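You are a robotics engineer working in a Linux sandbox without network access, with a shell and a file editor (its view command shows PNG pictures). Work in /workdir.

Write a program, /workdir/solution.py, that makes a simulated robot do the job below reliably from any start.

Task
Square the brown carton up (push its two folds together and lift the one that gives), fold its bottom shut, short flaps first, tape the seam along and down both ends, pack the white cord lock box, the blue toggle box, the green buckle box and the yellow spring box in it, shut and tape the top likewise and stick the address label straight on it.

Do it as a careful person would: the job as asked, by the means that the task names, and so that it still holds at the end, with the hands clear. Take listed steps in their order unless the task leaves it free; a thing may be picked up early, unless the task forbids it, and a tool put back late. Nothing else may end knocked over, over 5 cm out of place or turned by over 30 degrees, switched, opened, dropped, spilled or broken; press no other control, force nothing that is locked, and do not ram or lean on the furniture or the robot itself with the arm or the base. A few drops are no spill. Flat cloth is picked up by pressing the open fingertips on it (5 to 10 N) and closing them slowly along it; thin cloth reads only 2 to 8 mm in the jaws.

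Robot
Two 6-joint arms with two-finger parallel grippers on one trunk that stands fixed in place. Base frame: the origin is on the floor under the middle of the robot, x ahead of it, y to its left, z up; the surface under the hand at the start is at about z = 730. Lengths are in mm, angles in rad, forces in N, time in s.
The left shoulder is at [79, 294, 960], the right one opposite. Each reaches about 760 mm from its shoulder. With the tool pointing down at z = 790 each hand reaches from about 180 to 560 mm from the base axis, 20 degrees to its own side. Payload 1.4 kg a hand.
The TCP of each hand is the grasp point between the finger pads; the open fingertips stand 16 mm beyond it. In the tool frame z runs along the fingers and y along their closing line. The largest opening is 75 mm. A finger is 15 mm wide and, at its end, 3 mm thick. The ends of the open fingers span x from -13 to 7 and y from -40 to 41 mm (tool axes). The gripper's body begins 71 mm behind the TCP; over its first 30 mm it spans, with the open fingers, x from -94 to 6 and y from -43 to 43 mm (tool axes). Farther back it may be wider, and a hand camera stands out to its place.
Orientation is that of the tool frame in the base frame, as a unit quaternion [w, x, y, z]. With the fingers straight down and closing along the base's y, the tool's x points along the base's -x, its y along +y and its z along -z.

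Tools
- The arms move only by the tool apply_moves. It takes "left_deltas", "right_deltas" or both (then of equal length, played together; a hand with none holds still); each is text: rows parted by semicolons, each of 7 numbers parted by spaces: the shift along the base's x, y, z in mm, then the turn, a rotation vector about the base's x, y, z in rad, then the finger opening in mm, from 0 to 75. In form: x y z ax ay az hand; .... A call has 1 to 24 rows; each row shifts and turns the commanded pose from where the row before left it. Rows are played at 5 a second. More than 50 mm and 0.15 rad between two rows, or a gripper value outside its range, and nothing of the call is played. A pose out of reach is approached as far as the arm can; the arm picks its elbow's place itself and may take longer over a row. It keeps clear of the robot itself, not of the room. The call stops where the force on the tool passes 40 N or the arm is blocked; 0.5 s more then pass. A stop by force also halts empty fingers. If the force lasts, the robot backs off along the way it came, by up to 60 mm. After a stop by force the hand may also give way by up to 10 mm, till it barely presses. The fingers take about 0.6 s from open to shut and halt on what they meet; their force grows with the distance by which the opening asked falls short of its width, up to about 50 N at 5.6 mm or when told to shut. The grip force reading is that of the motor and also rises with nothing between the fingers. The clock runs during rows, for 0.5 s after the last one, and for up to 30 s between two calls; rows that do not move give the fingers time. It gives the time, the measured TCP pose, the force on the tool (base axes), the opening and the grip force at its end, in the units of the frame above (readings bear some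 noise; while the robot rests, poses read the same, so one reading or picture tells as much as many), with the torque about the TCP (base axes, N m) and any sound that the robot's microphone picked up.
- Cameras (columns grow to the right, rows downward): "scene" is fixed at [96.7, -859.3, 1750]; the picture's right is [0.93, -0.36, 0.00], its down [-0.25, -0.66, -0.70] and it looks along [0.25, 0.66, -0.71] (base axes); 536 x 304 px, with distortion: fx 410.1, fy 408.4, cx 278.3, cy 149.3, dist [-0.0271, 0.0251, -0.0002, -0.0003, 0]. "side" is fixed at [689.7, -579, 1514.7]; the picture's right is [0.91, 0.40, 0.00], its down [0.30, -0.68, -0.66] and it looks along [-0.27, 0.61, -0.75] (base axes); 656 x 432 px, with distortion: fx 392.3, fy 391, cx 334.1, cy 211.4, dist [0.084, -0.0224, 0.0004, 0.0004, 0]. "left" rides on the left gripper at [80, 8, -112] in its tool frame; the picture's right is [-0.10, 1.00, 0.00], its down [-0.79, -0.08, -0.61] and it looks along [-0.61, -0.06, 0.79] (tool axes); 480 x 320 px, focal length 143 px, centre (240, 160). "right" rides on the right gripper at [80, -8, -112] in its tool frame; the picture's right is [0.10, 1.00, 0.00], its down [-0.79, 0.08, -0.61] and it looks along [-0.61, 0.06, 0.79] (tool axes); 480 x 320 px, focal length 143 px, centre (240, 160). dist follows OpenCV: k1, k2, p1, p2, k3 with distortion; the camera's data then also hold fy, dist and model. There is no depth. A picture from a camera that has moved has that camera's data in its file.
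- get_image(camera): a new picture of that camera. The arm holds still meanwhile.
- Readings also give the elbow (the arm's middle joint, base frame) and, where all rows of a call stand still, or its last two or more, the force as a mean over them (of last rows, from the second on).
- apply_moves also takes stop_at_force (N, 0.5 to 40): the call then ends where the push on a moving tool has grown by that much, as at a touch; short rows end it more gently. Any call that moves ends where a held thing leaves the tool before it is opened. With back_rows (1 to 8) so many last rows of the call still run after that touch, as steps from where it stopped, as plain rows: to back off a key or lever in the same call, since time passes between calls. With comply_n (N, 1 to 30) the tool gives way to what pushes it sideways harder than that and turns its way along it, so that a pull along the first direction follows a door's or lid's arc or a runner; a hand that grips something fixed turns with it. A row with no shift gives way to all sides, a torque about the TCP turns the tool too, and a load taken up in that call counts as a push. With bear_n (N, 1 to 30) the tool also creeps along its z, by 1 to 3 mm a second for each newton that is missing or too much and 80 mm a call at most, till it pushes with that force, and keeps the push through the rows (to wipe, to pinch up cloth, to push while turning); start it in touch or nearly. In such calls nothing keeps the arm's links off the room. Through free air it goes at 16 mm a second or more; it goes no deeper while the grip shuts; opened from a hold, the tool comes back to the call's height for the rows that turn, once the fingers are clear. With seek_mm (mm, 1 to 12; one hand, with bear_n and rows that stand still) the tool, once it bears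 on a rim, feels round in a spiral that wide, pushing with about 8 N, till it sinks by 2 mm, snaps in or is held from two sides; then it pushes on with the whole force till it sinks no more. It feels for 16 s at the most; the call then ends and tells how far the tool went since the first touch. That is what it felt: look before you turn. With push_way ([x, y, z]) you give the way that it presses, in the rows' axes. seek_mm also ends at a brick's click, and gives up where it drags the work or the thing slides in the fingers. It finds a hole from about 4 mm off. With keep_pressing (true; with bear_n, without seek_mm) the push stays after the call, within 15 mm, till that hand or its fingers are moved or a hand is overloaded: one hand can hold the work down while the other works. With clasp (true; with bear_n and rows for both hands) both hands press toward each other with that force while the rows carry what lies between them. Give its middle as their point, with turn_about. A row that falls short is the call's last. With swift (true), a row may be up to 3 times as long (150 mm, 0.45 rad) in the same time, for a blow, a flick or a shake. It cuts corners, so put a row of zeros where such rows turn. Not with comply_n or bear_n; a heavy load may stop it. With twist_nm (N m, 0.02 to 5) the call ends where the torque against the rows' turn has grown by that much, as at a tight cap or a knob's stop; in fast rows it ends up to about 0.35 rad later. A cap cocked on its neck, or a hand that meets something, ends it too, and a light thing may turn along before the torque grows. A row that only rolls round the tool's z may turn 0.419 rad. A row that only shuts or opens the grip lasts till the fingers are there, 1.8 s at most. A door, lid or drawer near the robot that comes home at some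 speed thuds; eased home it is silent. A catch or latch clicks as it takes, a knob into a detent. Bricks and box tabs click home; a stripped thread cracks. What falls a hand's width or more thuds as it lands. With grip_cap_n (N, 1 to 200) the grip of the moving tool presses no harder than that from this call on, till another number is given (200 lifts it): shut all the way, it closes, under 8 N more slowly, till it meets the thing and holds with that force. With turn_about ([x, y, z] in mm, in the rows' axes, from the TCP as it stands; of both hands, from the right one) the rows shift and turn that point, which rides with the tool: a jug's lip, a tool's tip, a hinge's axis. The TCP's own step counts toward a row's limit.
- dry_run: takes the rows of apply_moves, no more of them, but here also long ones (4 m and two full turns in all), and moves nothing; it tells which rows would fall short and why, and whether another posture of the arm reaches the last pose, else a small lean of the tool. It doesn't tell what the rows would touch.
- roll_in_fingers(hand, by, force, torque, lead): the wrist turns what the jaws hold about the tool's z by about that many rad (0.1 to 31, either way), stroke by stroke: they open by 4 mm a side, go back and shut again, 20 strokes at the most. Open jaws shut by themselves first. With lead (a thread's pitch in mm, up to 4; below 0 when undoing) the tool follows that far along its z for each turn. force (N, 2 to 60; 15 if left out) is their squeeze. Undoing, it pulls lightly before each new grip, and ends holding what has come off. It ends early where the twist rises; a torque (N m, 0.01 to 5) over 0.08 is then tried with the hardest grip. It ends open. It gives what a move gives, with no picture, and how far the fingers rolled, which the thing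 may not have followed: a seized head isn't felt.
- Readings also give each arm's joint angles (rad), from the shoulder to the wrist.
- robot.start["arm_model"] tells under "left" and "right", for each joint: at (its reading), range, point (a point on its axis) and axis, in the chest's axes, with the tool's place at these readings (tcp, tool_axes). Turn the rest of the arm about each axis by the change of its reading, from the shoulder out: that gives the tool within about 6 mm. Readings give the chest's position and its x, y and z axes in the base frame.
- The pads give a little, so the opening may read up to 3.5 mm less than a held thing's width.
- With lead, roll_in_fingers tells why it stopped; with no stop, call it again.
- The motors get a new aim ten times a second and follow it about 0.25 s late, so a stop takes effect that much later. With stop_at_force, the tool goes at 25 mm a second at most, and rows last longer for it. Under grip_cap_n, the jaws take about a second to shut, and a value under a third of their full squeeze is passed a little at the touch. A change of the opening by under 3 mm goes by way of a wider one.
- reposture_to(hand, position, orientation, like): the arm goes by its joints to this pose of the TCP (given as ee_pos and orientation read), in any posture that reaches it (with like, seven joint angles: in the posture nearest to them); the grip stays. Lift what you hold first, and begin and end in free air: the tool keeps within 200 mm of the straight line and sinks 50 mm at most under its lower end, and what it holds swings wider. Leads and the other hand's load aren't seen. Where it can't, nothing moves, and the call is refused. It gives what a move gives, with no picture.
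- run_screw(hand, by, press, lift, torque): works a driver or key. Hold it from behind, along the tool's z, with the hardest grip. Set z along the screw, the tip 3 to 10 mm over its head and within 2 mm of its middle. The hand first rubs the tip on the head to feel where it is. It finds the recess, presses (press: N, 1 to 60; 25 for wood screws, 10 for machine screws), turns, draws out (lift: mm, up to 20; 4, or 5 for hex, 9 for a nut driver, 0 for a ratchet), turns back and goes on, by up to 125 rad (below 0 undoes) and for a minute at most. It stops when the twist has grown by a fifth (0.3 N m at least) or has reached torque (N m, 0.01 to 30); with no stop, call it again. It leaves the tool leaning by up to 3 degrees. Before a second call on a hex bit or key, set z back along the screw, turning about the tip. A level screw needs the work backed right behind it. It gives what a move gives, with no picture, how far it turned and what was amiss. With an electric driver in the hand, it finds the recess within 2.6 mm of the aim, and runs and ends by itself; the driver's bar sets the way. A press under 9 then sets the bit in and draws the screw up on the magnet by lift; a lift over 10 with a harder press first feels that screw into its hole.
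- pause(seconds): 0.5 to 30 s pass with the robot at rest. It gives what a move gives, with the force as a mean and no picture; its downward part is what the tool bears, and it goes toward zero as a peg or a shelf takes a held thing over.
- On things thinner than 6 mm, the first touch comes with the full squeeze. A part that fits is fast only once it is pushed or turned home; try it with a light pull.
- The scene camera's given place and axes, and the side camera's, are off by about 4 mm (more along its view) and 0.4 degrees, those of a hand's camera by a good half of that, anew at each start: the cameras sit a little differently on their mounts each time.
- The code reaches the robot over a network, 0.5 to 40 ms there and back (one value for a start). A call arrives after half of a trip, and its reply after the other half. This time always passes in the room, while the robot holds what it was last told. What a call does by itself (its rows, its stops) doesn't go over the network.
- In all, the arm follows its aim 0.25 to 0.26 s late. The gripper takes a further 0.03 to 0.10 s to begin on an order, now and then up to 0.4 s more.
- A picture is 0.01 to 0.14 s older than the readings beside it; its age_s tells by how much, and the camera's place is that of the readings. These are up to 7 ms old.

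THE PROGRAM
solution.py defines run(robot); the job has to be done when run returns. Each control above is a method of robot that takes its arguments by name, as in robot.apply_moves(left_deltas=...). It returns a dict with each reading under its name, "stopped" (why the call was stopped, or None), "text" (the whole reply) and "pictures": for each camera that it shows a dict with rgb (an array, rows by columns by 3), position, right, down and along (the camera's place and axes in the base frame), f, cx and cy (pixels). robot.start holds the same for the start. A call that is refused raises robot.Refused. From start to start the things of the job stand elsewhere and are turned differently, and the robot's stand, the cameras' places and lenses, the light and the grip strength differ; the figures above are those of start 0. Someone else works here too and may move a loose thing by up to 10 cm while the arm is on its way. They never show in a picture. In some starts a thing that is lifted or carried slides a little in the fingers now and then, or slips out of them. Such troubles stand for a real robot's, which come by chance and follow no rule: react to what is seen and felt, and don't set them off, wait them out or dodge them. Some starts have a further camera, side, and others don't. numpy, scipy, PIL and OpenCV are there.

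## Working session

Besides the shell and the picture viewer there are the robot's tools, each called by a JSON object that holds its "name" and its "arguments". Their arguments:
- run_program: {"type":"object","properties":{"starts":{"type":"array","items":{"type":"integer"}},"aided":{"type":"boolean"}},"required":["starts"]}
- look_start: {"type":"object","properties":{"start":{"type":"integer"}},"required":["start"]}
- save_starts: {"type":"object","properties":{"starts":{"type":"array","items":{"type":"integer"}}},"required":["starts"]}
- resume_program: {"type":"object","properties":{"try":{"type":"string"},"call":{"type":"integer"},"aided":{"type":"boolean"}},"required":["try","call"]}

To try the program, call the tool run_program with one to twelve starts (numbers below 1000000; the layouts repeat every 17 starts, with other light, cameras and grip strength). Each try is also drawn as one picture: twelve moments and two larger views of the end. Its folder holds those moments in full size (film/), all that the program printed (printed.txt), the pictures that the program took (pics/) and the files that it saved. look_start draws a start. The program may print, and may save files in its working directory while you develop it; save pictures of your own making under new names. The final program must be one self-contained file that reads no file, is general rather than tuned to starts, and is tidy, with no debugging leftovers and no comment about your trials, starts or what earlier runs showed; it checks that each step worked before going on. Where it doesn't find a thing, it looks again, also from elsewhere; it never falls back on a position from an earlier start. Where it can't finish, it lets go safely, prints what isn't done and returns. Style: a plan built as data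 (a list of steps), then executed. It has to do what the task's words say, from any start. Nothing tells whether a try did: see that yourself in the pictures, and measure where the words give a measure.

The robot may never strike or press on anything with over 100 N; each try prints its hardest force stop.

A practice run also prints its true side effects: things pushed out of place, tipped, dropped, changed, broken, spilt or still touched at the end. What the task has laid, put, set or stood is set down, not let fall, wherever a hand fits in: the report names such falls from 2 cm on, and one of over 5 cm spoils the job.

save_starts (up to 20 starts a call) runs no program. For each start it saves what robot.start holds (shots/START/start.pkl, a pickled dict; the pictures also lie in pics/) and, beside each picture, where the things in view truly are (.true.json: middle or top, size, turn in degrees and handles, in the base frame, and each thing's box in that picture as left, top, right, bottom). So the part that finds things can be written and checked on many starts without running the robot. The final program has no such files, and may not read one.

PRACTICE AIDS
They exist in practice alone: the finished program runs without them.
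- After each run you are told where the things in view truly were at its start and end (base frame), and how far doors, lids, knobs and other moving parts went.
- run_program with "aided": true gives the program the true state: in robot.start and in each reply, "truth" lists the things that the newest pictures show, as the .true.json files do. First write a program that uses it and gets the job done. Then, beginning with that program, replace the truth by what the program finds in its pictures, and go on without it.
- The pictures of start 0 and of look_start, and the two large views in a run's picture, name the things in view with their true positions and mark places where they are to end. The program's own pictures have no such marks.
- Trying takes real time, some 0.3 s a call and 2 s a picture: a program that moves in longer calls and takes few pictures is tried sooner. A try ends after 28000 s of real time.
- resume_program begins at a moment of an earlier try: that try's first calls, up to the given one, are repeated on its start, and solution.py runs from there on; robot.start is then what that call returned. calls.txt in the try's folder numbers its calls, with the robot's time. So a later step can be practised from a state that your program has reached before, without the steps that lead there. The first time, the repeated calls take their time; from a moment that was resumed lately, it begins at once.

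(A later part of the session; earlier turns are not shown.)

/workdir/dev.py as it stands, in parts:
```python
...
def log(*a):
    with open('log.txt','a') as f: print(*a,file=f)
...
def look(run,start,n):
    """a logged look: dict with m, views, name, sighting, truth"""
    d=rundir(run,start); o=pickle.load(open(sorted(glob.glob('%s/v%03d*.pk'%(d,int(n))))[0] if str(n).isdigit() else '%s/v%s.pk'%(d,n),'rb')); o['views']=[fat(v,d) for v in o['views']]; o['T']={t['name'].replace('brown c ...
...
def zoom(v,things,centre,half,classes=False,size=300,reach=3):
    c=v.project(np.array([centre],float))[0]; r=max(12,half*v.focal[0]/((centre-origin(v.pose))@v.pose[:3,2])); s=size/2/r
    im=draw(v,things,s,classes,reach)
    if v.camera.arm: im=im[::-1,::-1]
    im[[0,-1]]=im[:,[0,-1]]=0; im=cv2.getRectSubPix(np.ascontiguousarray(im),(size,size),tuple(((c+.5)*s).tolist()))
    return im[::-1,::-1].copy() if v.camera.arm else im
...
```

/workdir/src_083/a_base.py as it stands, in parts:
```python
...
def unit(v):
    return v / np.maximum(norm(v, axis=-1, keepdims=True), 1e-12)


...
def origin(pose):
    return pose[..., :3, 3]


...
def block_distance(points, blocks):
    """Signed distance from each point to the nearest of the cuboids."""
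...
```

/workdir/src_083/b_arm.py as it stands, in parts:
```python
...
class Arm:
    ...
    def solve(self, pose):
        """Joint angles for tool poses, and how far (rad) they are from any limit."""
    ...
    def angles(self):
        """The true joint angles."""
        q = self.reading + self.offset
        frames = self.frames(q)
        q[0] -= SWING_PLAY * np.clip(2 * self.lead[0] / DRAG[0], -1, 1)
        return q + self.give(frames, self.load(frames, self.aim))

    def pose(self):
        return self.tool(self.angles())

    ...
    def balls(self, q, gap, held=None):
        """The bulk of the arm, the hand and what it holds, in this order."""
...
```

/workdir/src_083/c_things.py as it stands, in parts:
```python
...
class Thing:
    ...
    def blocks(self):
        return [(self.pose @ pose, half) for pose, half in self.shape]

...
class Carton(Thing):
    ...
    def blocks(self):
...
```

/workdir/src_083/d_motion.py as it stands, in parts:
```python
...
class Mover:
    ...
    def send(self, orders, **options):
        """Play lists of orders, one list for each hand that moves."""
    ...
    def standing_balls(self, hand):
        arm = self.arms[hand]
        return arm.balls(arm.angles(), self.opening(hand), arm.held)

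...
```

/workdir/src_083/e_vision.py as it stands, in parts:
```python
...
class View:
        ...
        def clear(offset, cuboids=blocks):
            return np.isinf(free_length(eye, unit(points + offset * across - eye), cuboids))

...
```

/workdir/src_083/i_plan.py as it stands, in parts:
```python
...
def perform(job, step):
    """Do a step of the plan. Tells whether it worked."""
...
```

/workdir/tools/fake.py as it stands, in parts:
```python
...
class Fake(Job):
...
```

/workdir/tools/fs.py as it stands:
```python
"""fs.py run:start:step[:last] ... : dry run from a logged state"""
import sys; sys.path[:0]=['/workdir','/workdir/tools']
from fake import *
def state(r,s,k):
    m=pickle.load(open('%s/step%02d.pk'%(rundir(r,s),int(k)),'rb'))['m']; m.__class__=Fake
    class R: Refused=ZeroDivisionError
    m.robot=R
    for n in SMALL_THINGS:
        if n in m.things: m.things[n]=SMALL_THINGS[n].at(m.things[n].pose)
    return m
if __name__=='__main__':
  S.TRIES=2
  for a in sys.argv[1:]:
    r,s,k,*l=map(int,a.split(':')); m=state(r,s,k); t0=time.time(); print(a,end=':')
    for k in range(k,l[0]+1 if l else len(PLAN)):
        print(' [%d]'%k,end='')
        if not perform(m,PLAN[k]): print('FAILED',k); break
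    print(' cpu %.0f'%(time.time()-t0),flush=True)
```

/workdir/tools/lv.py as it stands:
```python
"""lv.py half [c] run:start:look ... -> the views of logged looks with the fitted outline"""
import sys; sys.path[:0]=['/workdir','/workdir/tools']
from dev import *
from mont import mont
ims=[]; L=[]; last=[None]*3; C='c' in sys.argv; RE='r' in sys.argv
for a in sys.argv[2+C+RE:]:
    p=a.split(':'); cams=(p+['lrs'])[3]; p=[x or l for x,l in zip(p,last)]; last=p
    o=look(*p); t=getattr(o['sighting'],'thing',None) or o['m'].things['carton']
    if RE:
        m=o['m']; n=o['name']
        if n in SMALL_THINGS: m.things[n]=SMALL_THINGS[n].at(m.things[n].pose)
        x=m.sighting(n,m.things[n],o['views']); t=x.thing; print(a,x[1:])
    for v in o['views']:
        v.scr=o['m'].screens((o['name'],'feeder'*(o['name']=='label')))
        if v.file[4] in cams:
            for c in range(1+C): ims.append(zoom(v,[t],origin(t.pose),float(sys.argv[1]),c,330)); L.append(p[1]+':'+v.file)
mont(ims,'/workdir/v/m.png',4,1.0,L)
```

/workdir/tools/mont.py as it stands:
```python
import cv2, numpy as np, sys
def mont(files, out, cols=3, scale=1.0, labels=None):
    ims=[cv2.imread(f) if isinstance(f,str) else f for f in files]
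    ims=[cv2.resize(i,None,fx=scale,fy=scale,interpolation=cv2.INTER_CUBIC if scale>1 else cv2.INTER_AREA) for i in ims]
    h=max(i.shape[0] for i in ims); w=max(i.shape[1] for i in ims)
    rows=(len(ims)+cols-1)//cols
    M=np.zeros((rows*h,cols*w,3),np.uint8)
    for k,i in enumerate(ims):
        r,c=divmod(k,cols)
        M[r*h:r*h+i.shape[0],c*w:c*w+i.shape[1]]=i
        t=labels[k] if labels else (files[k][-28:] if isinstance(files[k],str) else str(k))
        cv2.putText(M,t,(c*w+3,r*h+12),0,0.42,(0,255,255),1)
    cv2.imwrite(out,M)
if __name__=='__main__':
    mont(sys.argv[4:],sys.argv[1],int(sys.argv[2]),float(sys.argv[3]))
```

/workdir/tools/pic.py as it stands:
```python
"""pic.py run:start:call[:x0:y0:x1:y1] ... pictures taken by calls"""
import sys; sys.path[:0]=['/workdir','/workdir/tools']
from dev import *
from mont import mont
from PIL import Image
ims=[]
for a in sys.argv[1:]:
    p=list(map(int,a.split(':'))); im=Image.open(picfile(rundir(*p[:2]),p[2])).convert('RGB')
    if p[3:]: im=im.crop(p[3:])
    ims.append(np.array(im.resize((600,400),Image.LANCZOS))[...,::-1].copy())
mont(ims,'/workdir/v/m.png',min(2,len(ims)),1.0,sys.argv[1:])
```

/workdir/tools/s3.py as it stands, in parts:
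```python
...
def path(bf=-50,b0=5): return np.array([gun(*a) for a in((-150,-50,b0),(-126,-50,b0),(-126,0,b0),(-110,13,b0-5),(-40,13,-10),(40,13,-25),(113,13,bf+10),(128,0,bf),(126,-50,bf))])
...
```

```bash
cd /workdir && export OMP_NUM_THREADS=1; cat > tools/drags.py <<'E'
import sys,re; sys.path[:0]=['/workdir','/workdir/tools']
from dev import *
for run in map(int,sys.argv[1:]):
  for d in sorted(glob.glob('runs/%03d_start*'%run)):
    s=int(d.split('start')[1]); L=open(d+'/log.txt').read().split('\n')
    for i,l in enumerate(L):
        if ' drag ' in l and 'carton' not in l:
            nm=l.split()[2]; c=[x for x in L[i+1:i+4] if 'confirm '+nm in x]; a=[x for x in L[i+1:i+8] if 'see '+nm in x]
            if not c or not a: continue
            try: o=look(run,s,'%03d'%int(c[0][1:].split()[0])+nm[:3]+'c')
            except Exception as e: continue
            m=o['m']; t=o['sighting'].thing; h=HANDLING[o['name']].hand; p=m.arms[h].aim.pose
            g=np.array(re.findall(r'-?\d+',l.split()[-2])[:2],float)-origin(t.pose)[:2]; r=np.array(re.findall(r'(-?\d+),(-?\d+)/',a[0])[0],float)-origin(t.pose)[:2]
            print(run,s,nm,'Z·xyz',p[2,:3].round(2),'way in box',(np.r_[g,0]@t.pose[:3,:3])[:2].round(),'way·z %.1f'%(unit(g)@unit(p[:2,2])),'got %.0f'%norm(r),'tilt' in a[0])
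E
python tools/drags.py 78 79 80 83 2>&1 | sed 's/  */ /g; s/\. / /g' | cut -c1-170 | uniq
```

```text
79 10 green Z·xyz [-0.8 0 -0.6] way in box [93 93.] way·z -0.9 got 4 False
79 10 green Z·xyz [-0.8 0 -0.6] way in box [91 92.] way·z -0.9 got 2 False
79 10 green Z·xyz [-0 -0.7 -0.7] way in box [116 55.] way·z -0.3 got 113 False
79 10 green Z·xyz [-0 -0.6 -0.8] way in box [ 75 105.] way·z -0.7 got 126 False
79 13 white Z·xyz [-0 -0.2 -1 ] way in box [28 38.] way·z 0.6 got 56 False
79 16 green Z·xyz [-0.6 0 -0.8] way in box [-11 128.] way·z -1.0 got 124 False
79 4 green Z·xyz [-0.6 0 -0.8] way in box [-68 -57.] way·z 0.3 got 89 False
79 4 green Z·xyz [-0.8 0 -0.6] way in box [-33 37.] way·z -0.7 got 34 False
79 4 green Z·xyz [-0.6 0 -0.8] way in box [ -3 131.] way·z -1.0 got 123 False
79 8 yellow Z·xyz [-0 -0.8 -0.6] way in box [129 -9.] way·z -1.0 got 128 False
80 22 green Z·xyz [-0.7 0 -0.7] way in box [ -9 130.] way·z -0.9 got 122 False
80 22 yellow Z·xyz [-0 0.7 -0.7] way in box [ -1 -131.] way·z -1.0 got 121 False
80 24 white Z·xyz [-0.6 0 -0.8] way in box [-58 118.] way·z -1.0 got 124 False
80 24 green Z·xyz [-0.7 0 -0.7] way in box [-88 -96.] way·z -1.0 got 69 True
80 24 green Z·xyz [-0.6 0 -0.8] way in box [109 0.] way·z -1.0 got 125 True
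80 24 green Z·xyz [-0.4 0 -0.9] way in box [55 0.] way·z -1.0 got 35 True
80 24 green Z·xyz [-0.2 0 -1 ] way in box [52 0.] way·z -0.6 got 6 True
83 27 green Z·xyz [-0 -0.7 -0.7] way in box [80 38.] way·z -0.5 got 39 False
83 27 green Z·xyz [-0.8 0 -0.6] way in box [32 86.] way·z -1.0 got 2 False
83 27 green Z·xyz [-0.8 0 -0.6] way in box [ 81 101.] way·z -0.9 got 3 False
83 27 green Z·xyz [-0.8 0 -0.6] way in box [ 81 101.] way·z -0.9 got 2 False
83 27 green Z·xyz [-0.8 0 -0.6] way in box [ 81 103.] way·z -0.9 got 4 False
83 27 green Z·xyz [-0.8 0 -0.6] way in box [ 82 101.] way·z -0.9 got 4 False
83 27 green Z·xyz [-0.8 0 -0.6] way in box [ -3 132.] way·z -1.0 got 2 False
83 27 green Z·xyz [-0.8 0 -0.6] way in box [ -1 132.] way·z -1.0 got 2 False
83 27 green Z·xyz [-0.8 0 -0.6] way in box [110 70.] way·z -0.9 got 3 False
83 27 green Z·xyz [-0.8 0 -0.6] way in box [112 67.] way·z -0.9 got 2 False
83 27 green Z·xyz [-0.8 0 -0.6] way in box [114 68.] way·z -0.9 got 4 False
83 27 green Z·xyz [-0.8 0 -0.6] way in box [108 62.] way·z -0.9 got 27 False
83 27 green Z·xyz [-0.8 0 -0.6] way in box [ 82 103.] way·z -1.0 got 1 False
83 27 green Z·xyz [-0.8 0 -0.6] way in box [81 99.] way·z -0.9 got 3 False
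83 32 gun Z·xyz [-0 -0.2 -1 ] way in box [129 -10.] way·z 0.8 got 136 False
83 32 green Z·xyz [-0.8 0 -0.6] way in box [-49 10.] way·z -0.8 got 1 False
83 32 green Z·xyz [-0.8 0 -0.6] way in box [-49 8.] way·z -0.8 got 2 False
83 32 green Z·xyz [-0.8 0 -0.6] way in box [-48 8.] way·z -0.8 got 2 False
83 32 green Z·xyz [-0.8 0 -0.6] way in box [-49 8.] way·z -0.8 got 2 False
83 32 green Z·xyz [-0 -0.8 -0.6] way in box [-86 18.] way·z -0.7 got 75 False
83 32 green Z·xyz [-0.7 0 -0.7] way in box [-78 106.] way·z -1.0 got 14 False
83 32 green Z·xyz [-0.8 0 -0.6] way in box [-59 86.] way·z -1.0 got 1 False
83 32 green Z·xyz [-0.7 0 -0.7] way in box [-78 104.] way·z -1.0 got 23 True
83 32 green Z·xyz [-0.8 0 -0.6] way in box [-86 98.] way·z -1.0 got 43 True
83 32 green Z·xyz [-0 -0.8 -0.6] way in box [-124 1.] way·z -1.0 got 126 True
83 32 green Z·xyz [-0 0.2 -1 ] way in box [-113 -43.] way·z -0.9 got 107 True
83 33 green Z·xyz [-0.6 0 -0.8] way in box [-14 126.] way·z -1.0 got 122 False
83 39 green Z·xyz [-0.7 0 -0.7] way in box [-10 129.] way·z -0.9 got 122 False
83 41 white Z·xyz [-0.6 0 -0.8] way in box [-59 117.] way·z -1.0 got 126 False
83 41 green Z·xyz [-0.8 0 -0.6] way in box [98 85.] way·z -1.0 got 1 False
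83 41 green Z·xyz [-0.8 0 -0.6] way in box [98 87.] way·z -1.0 got 1 False
83 41 green Z·xyz [-0.8 0 -0.6] way in box [98 86.] way·z -1.0 got 2 False
83 41 green Z·xyz [-0.8 0 -0.6] way in box [122 46.] way·z -1.0 got 1 False
83 41 green Z·xyz [-0.8 0 -0.6] way in box [122 45.] way·z -1.0 got 1 False
83 41 green Z·xyz [-0.7 0 -0.7] way in box [98 86.] way·z -1.0 got 49 True
83 41 green Z·xyz [-0.8 0 -0.6] way in box [-92 -0.] way·z -0.9 got 2 True
```

```bash
cd /workdir && tools/lh 83 28 800 900 | cut -c1-140; echo; tools/lh 83 34 385 425 "confirm gun" | cut -c1-140; echo; tools/lh 83 32 0 130 | cut -c1-120
```

```text
#803 tacked L[-13 13 -4][-5 2 26] R[5 -3 -1][2 -2 2]
 !! 809 heard: snap
#809 cut L[1 0 -4][0 1 0] R[6 5 5][0 0 1]
#810 put gun 382,-296/72
#819 sc 94/3 ls 397,18/133 sk1 err [7 -2 0] 0.2 sk0 fl[90 90 99 90]
#819 tape [1 2 2 2 2 2 2 2 2 2]
== 24 stick the address label on #819 1416s
#819 clasp 430,60/90 [25, 24]
#826 cc 124/9 lrs 398,17/133 sk0 err [9 -3 0] 0.2 sk0 fl[90 90 99 90]
#833 sc 116/15 lrs 434,60/89 sk1 err [8 0 0] 0.4 sk0 fl[90 90 99 90]
#833 see label 60/1 lrs 633,-160/-21 err [10 -1 0] 0.1
#840 confirm label 58/0 lrs 633,-160/-21 err [10 -1 0] 0.4
 !! 841 stopped in row 8 (left hand): the force on the tool passed its limit at 40 N (the readings are from after the stop)
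 !! 841 stop left trail 29mm 2deg F[-3 2 2] push [0 0 0]
#841 TROUBLE stick the address label on: the arm stopped (stopped in row 8 (left hand): the force on the tool passed its limit at 40 N (the 
#853 sc 203/2 lrs 433,60/89 sk1 err [6 -1 0] 0.3 sk0 fl[90 90 99 90]
#853 see label 80/0 lrs 635,-162/-19 err [9 -1 0] 0.5
#859 confirm label 70/0 lrs 636,-162/-20 err [10 -1 0] 0.5
#871 cc 153/14 lrs 435,62/89 sk-1 err [7 0 0] 0.3 sk0 fl[90 90 99 90]
#876 laid label 46/5 lrs 447,48/-89 err [6 -1 -9] 0.5 tilt 1
#882 laid label 32/31 lrs 470,53/-84 err [9 -18 -25] 6.6 tilt 82
#898 see stuck 90/0 lrs 468,89/-91 err [7 0 -1] 0.8
== 25 press the address label down #898 1557s
#898 sc 191/4 lrs 454,100/87 sk1 err [6 -1 0] 0.3 sk0 fl[90 90 99 90]

#386 held right 54/10 lrs 572,-184/110 err [1 -2 0] -2.0 tilt 91
#392 steer L[-13 15 -5][-3 4 25] R[0 0 -1][5 -3 -4]
#393 steer L[-13 15 -5][-3 2 25] R[0 0 -3][4 -2 -6]
#394 steer L[-13 15 -5][-3 4 25] R[-1 -1 -4][3 -3 -5]
#401 held right 60/9 lrs 537,-147/46 err [0 -2 2] -36.1 tilt 90
#407 steer L[-12 14 -4][-3 3 25] R[1 3 1][1 0 -1]
#408 steer L[-12 14 -4][-3 3 24] R[2 4 1][1 0 3]
#409 steer L[-12 14 -4][-3 3 25] R[7 -2 2][0 -1 2]
#410 steer L[-12 14 -4][-3 4 25] R[9 -5 1][2 0 2]
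#410 tacked L[-12 14 -4][-3 4 25] R[9 -5 1][2 0 2]
#413 steer L[0 -1 0][0 0 1] R[10 -2 2][1 0 4]
#414 steer L[0 -1 1][0 0 0] R[9 -3 2][1 0 2]
#415 steer L[0 -1 1][0 0 0] R[10 -2 2][1 -1 2]
 !! 416 heard: snap
#416 cut L[0 -1 0][1 0 1] R[-1 4 8][-1 -1 0]
 !! 417 stopped in row 14 (right hand): the arm was blocked
 !! 417 stop right trail 77mm 14deg F[0 0 -4] push [0 0 0]
#417 TROUBLE tape the bottom from the other end: the arm stopped (stopped in row 14 (right hand): the arm was blocked
 !! 419 stopped in row 3 (right hand): the arm was blocked
 !! 419 stop left trail 4mm 1deg F[0 0 -1] push [0 0 0]
 !! 419 stop right trail 53mm 9deg F[0 1 -3] push [0 0 0]
#422 put gun 390,-390/55

== 0 find the things #0 0s
== 1 open the flat carton #42 82s
#42 sc 174/3 lrs 273,-204/44 sk-88 lies err [1 0 0] 0.4 sk-88
#42 see white 57/3 lrs 453,36/9 err [0 0 0] 0.5
#55 put white 470,-555/-0
#55 TROUBLE open the flat carton: no free way for the right arm
#59 put white 454,36/9
#70 sc 122/1 lrs 272,-205/44 sk-88 lies err [0 -1 0] 0.6 sk-88
#70 see white 53/1 lrs 449,38/9 err [-1 1 0] 1.0
#82 put white 470,-555/0
#82 TROUBLE open the flat carton: no free way for the right arm
#86 put white 451,38/8
 !! 92 left hand out of reach, approached as far as the arm can: row 5 (row 5: the arm would meet the robot's body; shor
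#99 sc 122/0 lrs 272,-204/44 sk-88 lies err [0 0 0] 0.7 sk-88
#99 see white 51/1 lrs 443,40/8 err [-2 2 0] 1.1
#105 TROUBLE open the flat carton: the white cord lock box has moved
#115 sc 106/0 lrs 273,-204/44 sk-88 lies err [0 0 0] 0.6 sk-88
#115 see white 51/0 lrs 439,103/8 err [-2 2 0] 1.8
#126 put white 380,-645/-25
```

```bash
cd /workdir && export OMP_NUM_THREADS=1; cat > tools/ends.py <<'E'
"""ends.py run: the last look at the label in each start"""
import sys,re; sys.path[:0]=['/workdir','/workdir/tools']
from dev import *
from mont import mont
ims=[];L=[]
for d in sorted(glob.glob('runs/%03d_start*'%int(sys.argv[1]))):
    F=sorted(glob.glob(d+'/v*stus.pk'),key=lambda f:int(re.findall(r'v(\d+)',f)[-1]))
    if not F: continue
    s=int(d.split('start')[1]); o=look(sys.argv[1],s,os.path.basename(F[-1])[1:-3]); c=o['m'].things['carton']
    v=[v for v in o['views'] if 'scene' in v.file][-1]; v.scr=[]
    ims.append(zoom(v,[],origin(c.pose),160,0,300)); L.append(str(s))
mont(ims,'/workdir/v/m.png',4,1.0,L)
E
python tools/ends.py 83; cp v/m.png v/e.png; python tools/lv.py 110 83:28:840labc:ls 83:28:876labl:ls 83:28:882labl:ls 83:28:898stus:ls
```

```text
(no output)
```

View /workdir/v/e.png

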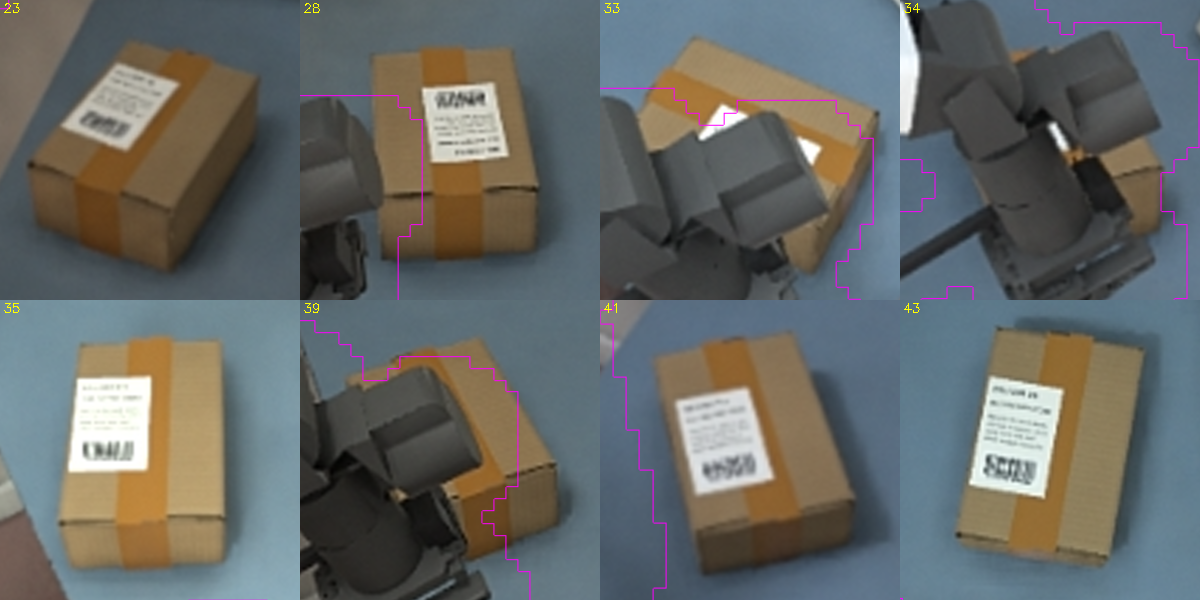

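View /workdir/v/m.png

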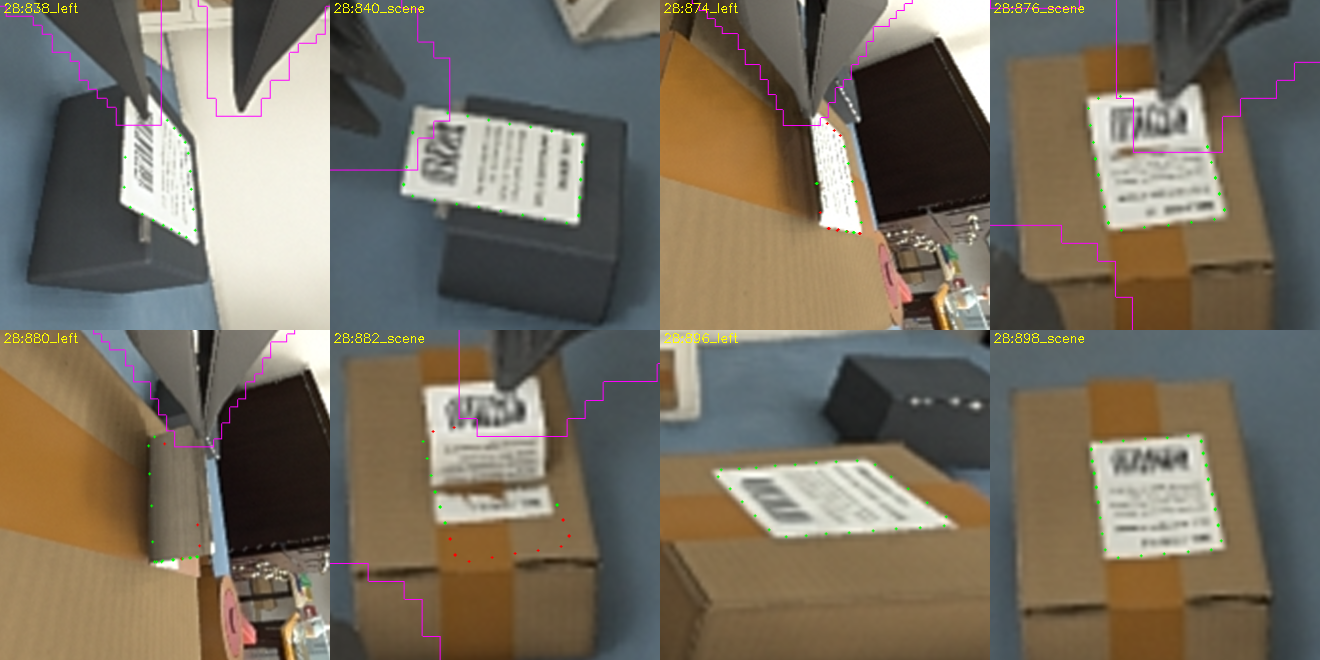

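```bash
cd /workdir && tools/lh 83 32 300 975 "steer|confirm (gun|blue|yellow|green|white)|fold|drag green|see green" | cut -c1-125 | head -90; tools/lh 83 39 780 815 | cut -c1-125
```

```text
#301 sc 189/9 lrs 368,-8/96 sk-1 [90 -1 90 54] err [1 2 0] -0.5 sk-1 fl[98 -1 100 53]
#307 cc 175/4 lrs 366,-10/97 sk-1 [90 0 90 53] err [-1 1 0] 0.1 sk-1 fl[98 -1 100 53]
#314 long held L[-2 1 -2][-1 1 0] R[-2 1 0][1 1 9]
#320 sc 182/3 lrs 363,-9/98 sk1 [90 56 90 54] err [0 1 0] 0.3 sk0 fl[98 54 100 53]
== 7 lay the tape gun ready #320 612s
#320 see gun 3/0 ls 47,-502/-48
#325 see gun 68/5 lrs 50,-502/-48 err [3 -2 0] 1.3
#325 drag gun 129,-606/-48 [30]
#338 see gun 83/5 lrs 124,-618/-48 err [2 -4 0] 0.3
#350 put gun 240,-210/115
#361 see gun 63/3 lrs 235,-214/115 err [-1 0 0] 0.7
== 8 tape the bottom from one end #361 677s
#361 sc 95/7 lrs 362,-11/98 sk3 [90 54 90 52] err [-1 0 0] -0.1 sk0 fl[98 54 100 53]
#361 clasp 430,-60/124 [30, 30]
#368 cc 129/9 lrs 363,-10/97 sk1 [90 55 90 54] err [0 0 0] -0.4 sk0 fl[98 54 100 53]
#375 sc 141/10 lrs 434,-57/125 sk3 [90 53 90 53] err [1 1 0] 0.6 sk3 fl[98 54 100 53]
#375 see gun 61/10 ls 233,-213/114
#395 cc 118/6 ls 447,-48/124 sk3 [90 54 90 53] err [1 2 0] 0.5 sk3 fl[98 54 100 53]
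#395 TROUBLE tape the bottom from one end: the carton has moved
#399 put gun 234,-214/115
#411 sc 203/20 lrs 448,-47/123 sk3 [90 54 90 53] err [-1 1 0] -0.2 sk3 fl[98 54 100 nan]
#411 clasp 430,-60/124 [30, 30]
#419 cc 156/12 lrs 449,-47/123 sk3 [90 53 90 53] err [0 1 0] 0.3 sk3 fl[98 54 100 53]
#426 sc 160/9 lrs 431,-59/125 sk3 [90 52 90 53] err [1 2 0] 0.6 sk3 fl[98 54 100 53]
#426 see gun 57/9 ls 229,-202/113
#446 cc 87/4 ls 459,-41/119 sk2 [90 53 90 51] err [0 2 0] 0.2 sk3 fl[98 54 100 53]
#446 TROUBLE tape the bottom from one end: the carton has moved
#450 put gun 229,-202/113
#462 sc 155/15 lrs 460,-39/118 sk3 [90 54 90 53] err [0 2 0] -0.1 sk3 fl[98 54 100 nan]
#462 clasp 430,-60/124 [30, 30]
#469 cc 140/7 lrs 460,-40/118 sk4 [90 54 90 53] err [0 1 0] -0.1 sk3 fl[98 54 100 53]
#476 sc 134/11 lrs 431,-59/125 sk4 [90 53 90 53] err [1 1 0] 0.3 sk3 fl[98 54 100 53]
#476 see gun 99/15 ls 228,-190/111
#496 cc 97/3 ls 453,-41/116 sk2 [90 54 90 52] err [0 2 0] 0.0 sk3 fl[98 53 100 53]
#496 TROUBLE tape the bottom from one end: the carton has moved
#500 put gun 229,-187/110
#512 sc 176/15 lrs 454,-38/117 sk3 [90 54 90 54] err [-2 3 0] 0.8 sk3 fl[98 54 100 nan]
#512 clasp 400,-60/124 [30, 30]
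#518 cc 130/11 lrs 455,-39/116 sk3 [90 52 90 53] err [0 1 0] 0.1 sk3 fl[98 54 100 53]
#525 sc 131/12 lrs 402,-59/123 sk3 [90 53 90 53] err [0 1 0] -0.1 sk3 fl[98 54 100 53]
#525 see gun 47/10 ls 227,-172/107
#546 cc 102/4 ls 401,-59/123 sk2 [90 55 90 53] err [0 2 0] -0.2 sk3 fl[98 54 100 53]
#553 held right 60/14 lrs 528,-222/42 err [3 -1 -4] -0.5 tilt 109
#568 held right 95/7 lrs 486,-188/36 err [2 -1 -2] -8.2 tilt 93
#577 tacked L[-5 4 -7][-1 2 26] R[2 -13 -2][2 0 2]
 !! 583 heard: snap
#583 cut L[-1 1 -1][1 1 0] R[-1 0 4][-1 0 -2]
#584 put gun 228,-169/107
#593 sc 53/7 ls 404,-65/124 sk1 err [1 -2 0] 0.7 sk3 fl[98 90 100 90]
#593 tape [nan nan nan nan nan nan nan 1 nan nan]
#597 tape [2 2 2 nan nan 2 2 2 2 2]
#601 tape [2 2 2 nan nan 2 2 2 2 2]
== 9 turn the carton round #601 1098s
#602 sc 146/8 lrs 403,-62/125 sk4 err [1 1 0] 1.1 sk3 fl[98 90 100 90]
#655 clasp 460,-135/45 [9, 27]
#663 cc 91/3 lrs 403,-62/124 sk3 err [1 1 0] 0.2 sk3 fl[98 90 100 90]
#671 sc 107/12 lrs 469,-142/50 sk3 err [3 2 0] -0.2 sk3 fl[98 90 100 90]
#671 clasp 460,-135/45 [30, 30]
#677 cc 142/15 lrs 468,-142/50 sk2 err [2 2 0] -0.2 sk3 fl[98 90 100 90]
#684 sc 113/36 lrs 461,-134/45 sk2 err [2 2 0] -0.3 sk3 fl[97 90 100 90]
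#728 TROUBLE turn the carton round: the green buckle box has moved
#738 sc 120/4 lrs 460,-137/45 sk3 err [1 0 0] -0.1 sk3 fl[nan 90 100 90]
 !! 746 the left forearm leant on something, up to 29 N
 !! 746 stopped in row 17 (left hand): the arm was blocked
 !! 746 stop left trail 168mm 17deg F[1 0 0] push [0 0 0]
#746 TROUBLE turn the carton round: the arm stopped (stopped in row 17 (left hand): the arm was blocked
#756 sc 135/18 lrs 458,-136/45 sk3 err [0 1 0] 0.1 sk3 fl[nan 90 100 90]
#855 put green 410,150/0
#865 clasp 470,-45/-52 [29, 18]
#871 cc 108/0 lrs 461,-134/45 sk2
#878 sc 93/18 lrs 474,-41/127 sk3
== 10 tape the bottom from the other end #878 1534s
#878 see gun 45/2 s 223,-170/106
#895 cc 93/4 ls 479,-34/124 sk3
#902 held right 42/20 lrs 616,-194/37
#917 held right 79/23 lrs 568,-164/30
#926 tacked L[-10 7 0][-2 3 22] R[10 -13 -1][2 -1 2]
 !! 932 heard: snap
#932 cut L[-1 0 1][1 0 -1] R[5 -3 4][-1 0 -1]
#933 put gun 224,-169/106
#942 sc 92/7 ls 484,-46/126 sk2
#942 tape [nan nan 2 2 2 2 nan 1 1 1]
#948 tape [2 2 2 2 2 2 2 2 2 2]
== 11 lay the carton on its side #948 1649s
#949 sc 134/7 lrs 483,-46/126 sk2
#949 clasp 425,-20/90 [30, 30]
#955 cc 119/6 lrs 483,-47/126 sk2
#962 sc 139/4 lrs 425,-23/90 sk3
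#962 see gun 66/1 ls 222,-167/105
#973 put gun 180,-435/55
#782 sc 118/11 lrs 489,-5/45 sk-1 err [10 3 0] 0.3 sk-2 fl[nan 90 90 90]
#782 clasp 470,-45/-52 [28, 20]
#789 cc 107/1 lrs 485,-8/44 sk0 err [6 0 0] -0.4 sk-2 fl[nan 90 90 90]
#796 sc 113/21 lrs 468,-36/152 sk8 err [-2 9 0] -0.2 sk-2 fl[90 90 99 90]
== 23 tape the top from the other end #796 1385s
#796 clasp 460,-15/132 [30, 29]
#802 cc 135/21 lrs 479,-43/153 sk-1 err [9 2 0] 0.6 sk-2 fl[90 90 99 90]
#802 TROUBLE tape the top from the other end: the carton has moved
 !! 807 right hand out of reach, approached as far as the arm can: row 16 (row 16: the arm would meet the robot's body; short
 !! 807 stop right trail 0mm 0deg F[-1 0 0] push [0 0 0]
#811 sc 224/9 lrs 478,-44/152 sk-2 err [8 1 0] -0.0 sk-2 fl[90 90 99 90]
#811 clasp 460,-15/132 [30, 30]
```

```bash
cd /workdir && export OMP_NUM_THREADS=1; sed -n '/^LINK_BALLS/,/^class Arm/p' src/b_arm.py src/a_base.py | head -60; sed -n '/    def balls/,/^    def [a-z]*(/p' src/b_arm.py; cat > /tmp/lean.py <<'E'
import sys,re; sys.path[:0]=['/workdir','/workdir/tools']
from dev import *
for s,n in ((21,'624gres'),(27,'734carc'),(27,'740carc')):
    try: m=look(83,s,n)['m']
    except Exception as e: print(e); continue
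    b=m.standing_balls('left'); print(s,m.arms['left'].angles().round(2))
    for name,bl in [('body',ROBOT_BODY)]+[(k,t.blocks()) for k,t in m.things.items()]:
        d=block_distance(b[1:,:3],bl)-b[1:,3]
        if d.min()<70: print('  ',name,d.min().round(),d.argmin()+1,b[d.argmin()+1].round())
E
python /tmp/lean.py; python tools/pic.py 83:21:624:200:0:440:160 83:21:623 83:32:756 83:32:395
```

```text
LINK_BALLS = {
    1: [[0, 0, z, 42] for z in (0, 66, 132, 198, 264)],
    2: [[-35, 0, 15, 44]] + [[-60, 0, z, 37] for z in (50, 100, 150, 200)],
    3: [[0, 0, 0, 40], [0, 0, 38, 34], [0, 0, 74, 35], [-45, 0, 74, 35], [-72, 0, 74, 35]],
}
PALM_BALLS = ([[x, y, -80, 19] for x in (-76, -44, -10) for y in (-26, 26)]
              + [[-44, 0, -105, 32], [-44, 0, -135, 32], [-78, 0, -100, 18], [-8, 0, -72, 18]]
              + [[x, 0, -124, 9] for x in (0, 20, 40, 60)] + [[86, 0, -122, 22]])
FINGER_BALLS = ([[x, 17, -62, 17] for x in (-80, -56, -32, -7)]
                + [[x, 9, -40, 13] for x in (-52, -28, -4)]
                + [[x, 5, -20, 9] for x in (-30, -15, 0)]
                + [[x, 3, -3, 6] for x in (-15, 1)] + [[x, 1.5, 12, 4] for x in (-8, 2)])
BODY_BALLS = sum(map(len, LINK_BALLS.values())) + len(PALM_BALLS) + 2 * (len(FINGER_BALLS) - 4)

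# Where the tool is to be, its opening, and the force that it is to exert at a point of its own.
Aim = collections.namedtuple("Aim", "pose gap force at", defaults=(0, np.zeros(3), vec(0, 0, TIP)))

# A commanded pose, the one to rest on if the call ends there (friction holds the arm), and the opening.
Order = collections.namedtuple("Order", "pose rest gap")


def hand_balls(gap):
    """The balls of a hand in the tool frame; the fingertips come last."""
    fingers = [[x, side * (y + gap / 2), z, r] for x, y, z, r in FINGER_BALLS for side in (-1, 1)]
    return np.array(PALM_BALLS + fingers, float)


class Arm:
    def balls(self, q, gap, held=None):
        """The bulk of the arm, the hand and what it holds, in this order."""
        frames = self.frames(q)
        parts = [carry_balls(frames[k], np.array(balls, float)) for k, balls in LINK_BALLS.items()]
        parts.append(carry_balls(frames[6], hand_balls(gap)))
        if held:
            parts.append(carry_balls(frames[6] @ held.pose, held.balls))
        return np.concatenate(parts, -2)
21 [-0.3  0.3  2.3  0.4  1.3 -0.3]
   body 19.0 29 [223. 386. 894.  22.]
   table 53.0 57 [343. 405. 787.   4.]
   room 20.0 14 [399. 422. 991.  35.]
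   green buckle box 17.0 57 [343. 405. 787.   4.]
[Errno 2] No such file or directory: '/workdir/runs/083_start27/v734carc.pk'
27 [-0.4  0.6  2.1 -0.2  0.7 -0.3]
   carton 19.0 56 [490. 334. 795.   4.]
   table 48.0 29 [351. 409. 796.  22.]
   room 20.0 14 [460. 464. 960.  35.]
```

View /workdir/v/m.png

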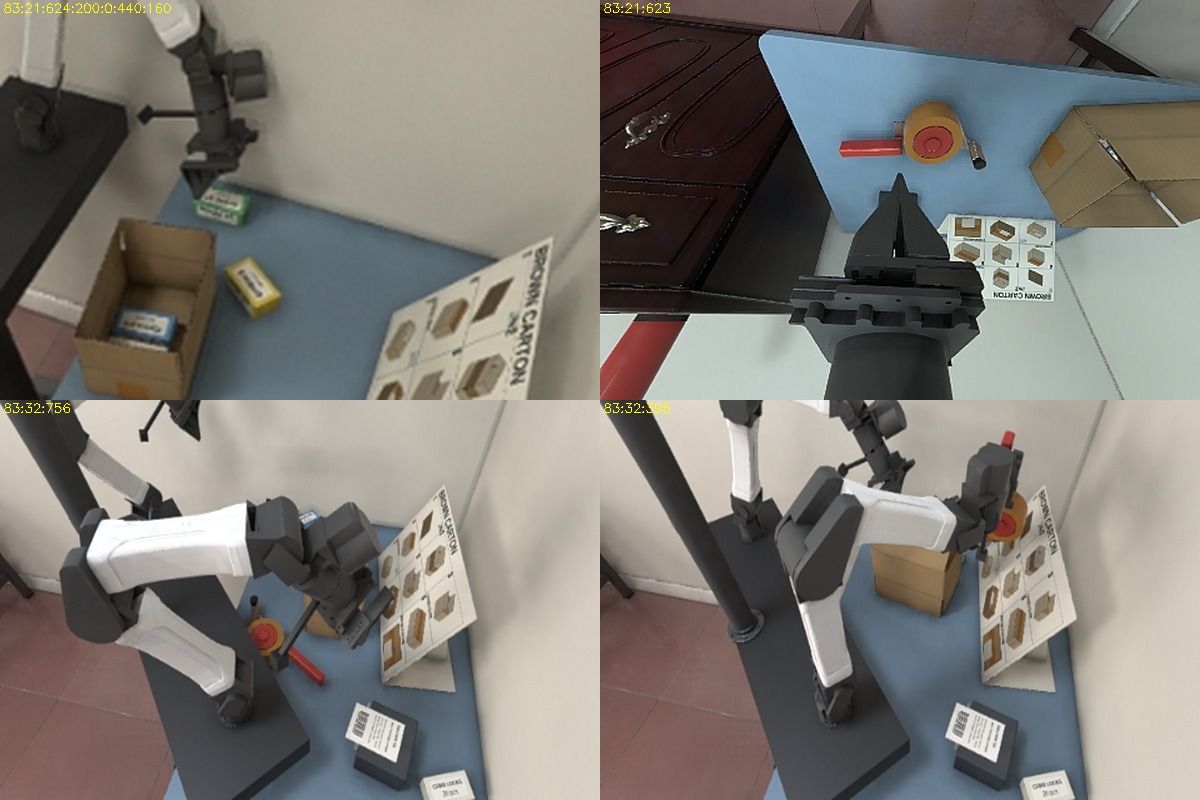

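```bash
cd /workdir && export OMP_NUM_THREADS=1; cat > tools/clr.py <<'E'
"""clr.py run:start:step thing: least clearance from a thing in each call of a dry step"""
import sys; sys.path[:0]=['/workdir','/workdir/tools']
from fs import *
a=list(map(int,sys.argv[1].split(':'))); m=state(*a); name=sys.argv[2]
order=Arm.order; seen=[]
def o(arm,aim):
    if name in m.things:
        b=arm.balls(arm.solve(aim.pose)[0],aim.gap,arm.held)[1:]; d=block_distance(b[:,:3],m.things[name].blocks())-b[:,3]
        seen.append((d.min().round(),int(d.argmin())+1,len(b)+1,b[d.argmin()].round()))
    return order(arm,aim)
Arm.order=o
def s(m,c,**k):
    if seen and min(x[0] for x in seen)<float(sys.argv[3]): print(sys._getframe(2).f_code.co_name,sys._getframe(3).f_code.co_name,list(c),min(seen,key=lambda x:x[0]),[int(x[0]) for x in seen][:30])
    seen.clear(); send(m,c,**k)
Fake.send=s; S.TRIES=1; perform(m,PLAN[a[2]])
E
python tools/clr.py 83:32:8 carton 40 | sed 's/np.float64//; s/array//; s/  */ /g' | cut -c1-220 | sed -n 5,14p; sed -n '/^class Arm/,$p' src/b_arm.py | sed -n 1,200p | grep -n "def " 
```

```text
clasp clasp ['left', 'right'] ((0.0), 54, 58, ([367., 39., 858., 4.])) [0, 0, 0, 0, 0, 0, 0, 0, 0, 0, 7, 15, 22, 7, 14, 22]
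travel reach ['right'] ((22.0), 57, 58, ([ 469., -192., 935., 4.])) [24, 32, 32, 25, 22, 26, 35, 44, 54, 64, 55, 49, 49, 56, 62, 68, 76, 82, 89, 99, 107, 110, 99]
travel reach ['right'] ((24.0), 73, 75, ([ 345., -111., 933., 16.])) [70, 61, 53, 47, 41, 36, 29, 26, 28, 29, 26, 24, 24, 24, 25, 27, 29, 34, 49, 42, 36, 32, 30, 29, 28, 27, 28, 29, 29]
travel reach ['left'] ((23.0), 54, 58, ([353., 57., 866., 4.])) [23, 24, 25, 23, 23, 27, 34, 34, 36, 42, 51, 46, 42, 37, 33, 30, 27, 25, 25, 29, 34, 32, 30, 29, 29, 30, 34]
tape perform ['left'] ((-7.0), 53, 58, ([417., 31., 925., 6.])) [27, 21, 14, 8, 1, -1, -3, -6, -5, -5, -5, -5, -7, -7, -6, -7]
roll_on tape ['right'] ((17.0), 73, 75, ([ 524., -174., 848., 16.])) [30, 26, 23, 22, 20, 20, 20, 19, 19, 18, 18, 18, 17]
roll_on tape ['right'] ((17.0), 73, 75, ([ 524., -174., 848., 16.])) [17]
roll_on tape ['right'] ((17.0), 73, 75, ([ 524., -174., 848., 16.])) [17]
roll_on tape ['right'] ((17.0), 73, 75, ([ 524., -174., 848., 16.])) [17]
roll_on tape ['right'] ((17.0), 73, 75, ([ 524., -174., 848., 16.])) [17]
2:    def __init__(self, hand):
15:    def holding(self, thing):
20:    def frames(self, q):
30:    def tool(self, q):
33:    def told(self, q):
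38:    def solve(self, pose):
58:    def torques(self, frames, point, force, joints=6):
65:    def load(self, frames, aim):
73:    def give(self, frames, load=0):
80:    def angles(self):
87:    def pose(self):
90:    def strength(self, aim):
98:    def settings(self, aim):
106:    def order(self, aim):
113:    def balls(self, q, gap, held=None):
```

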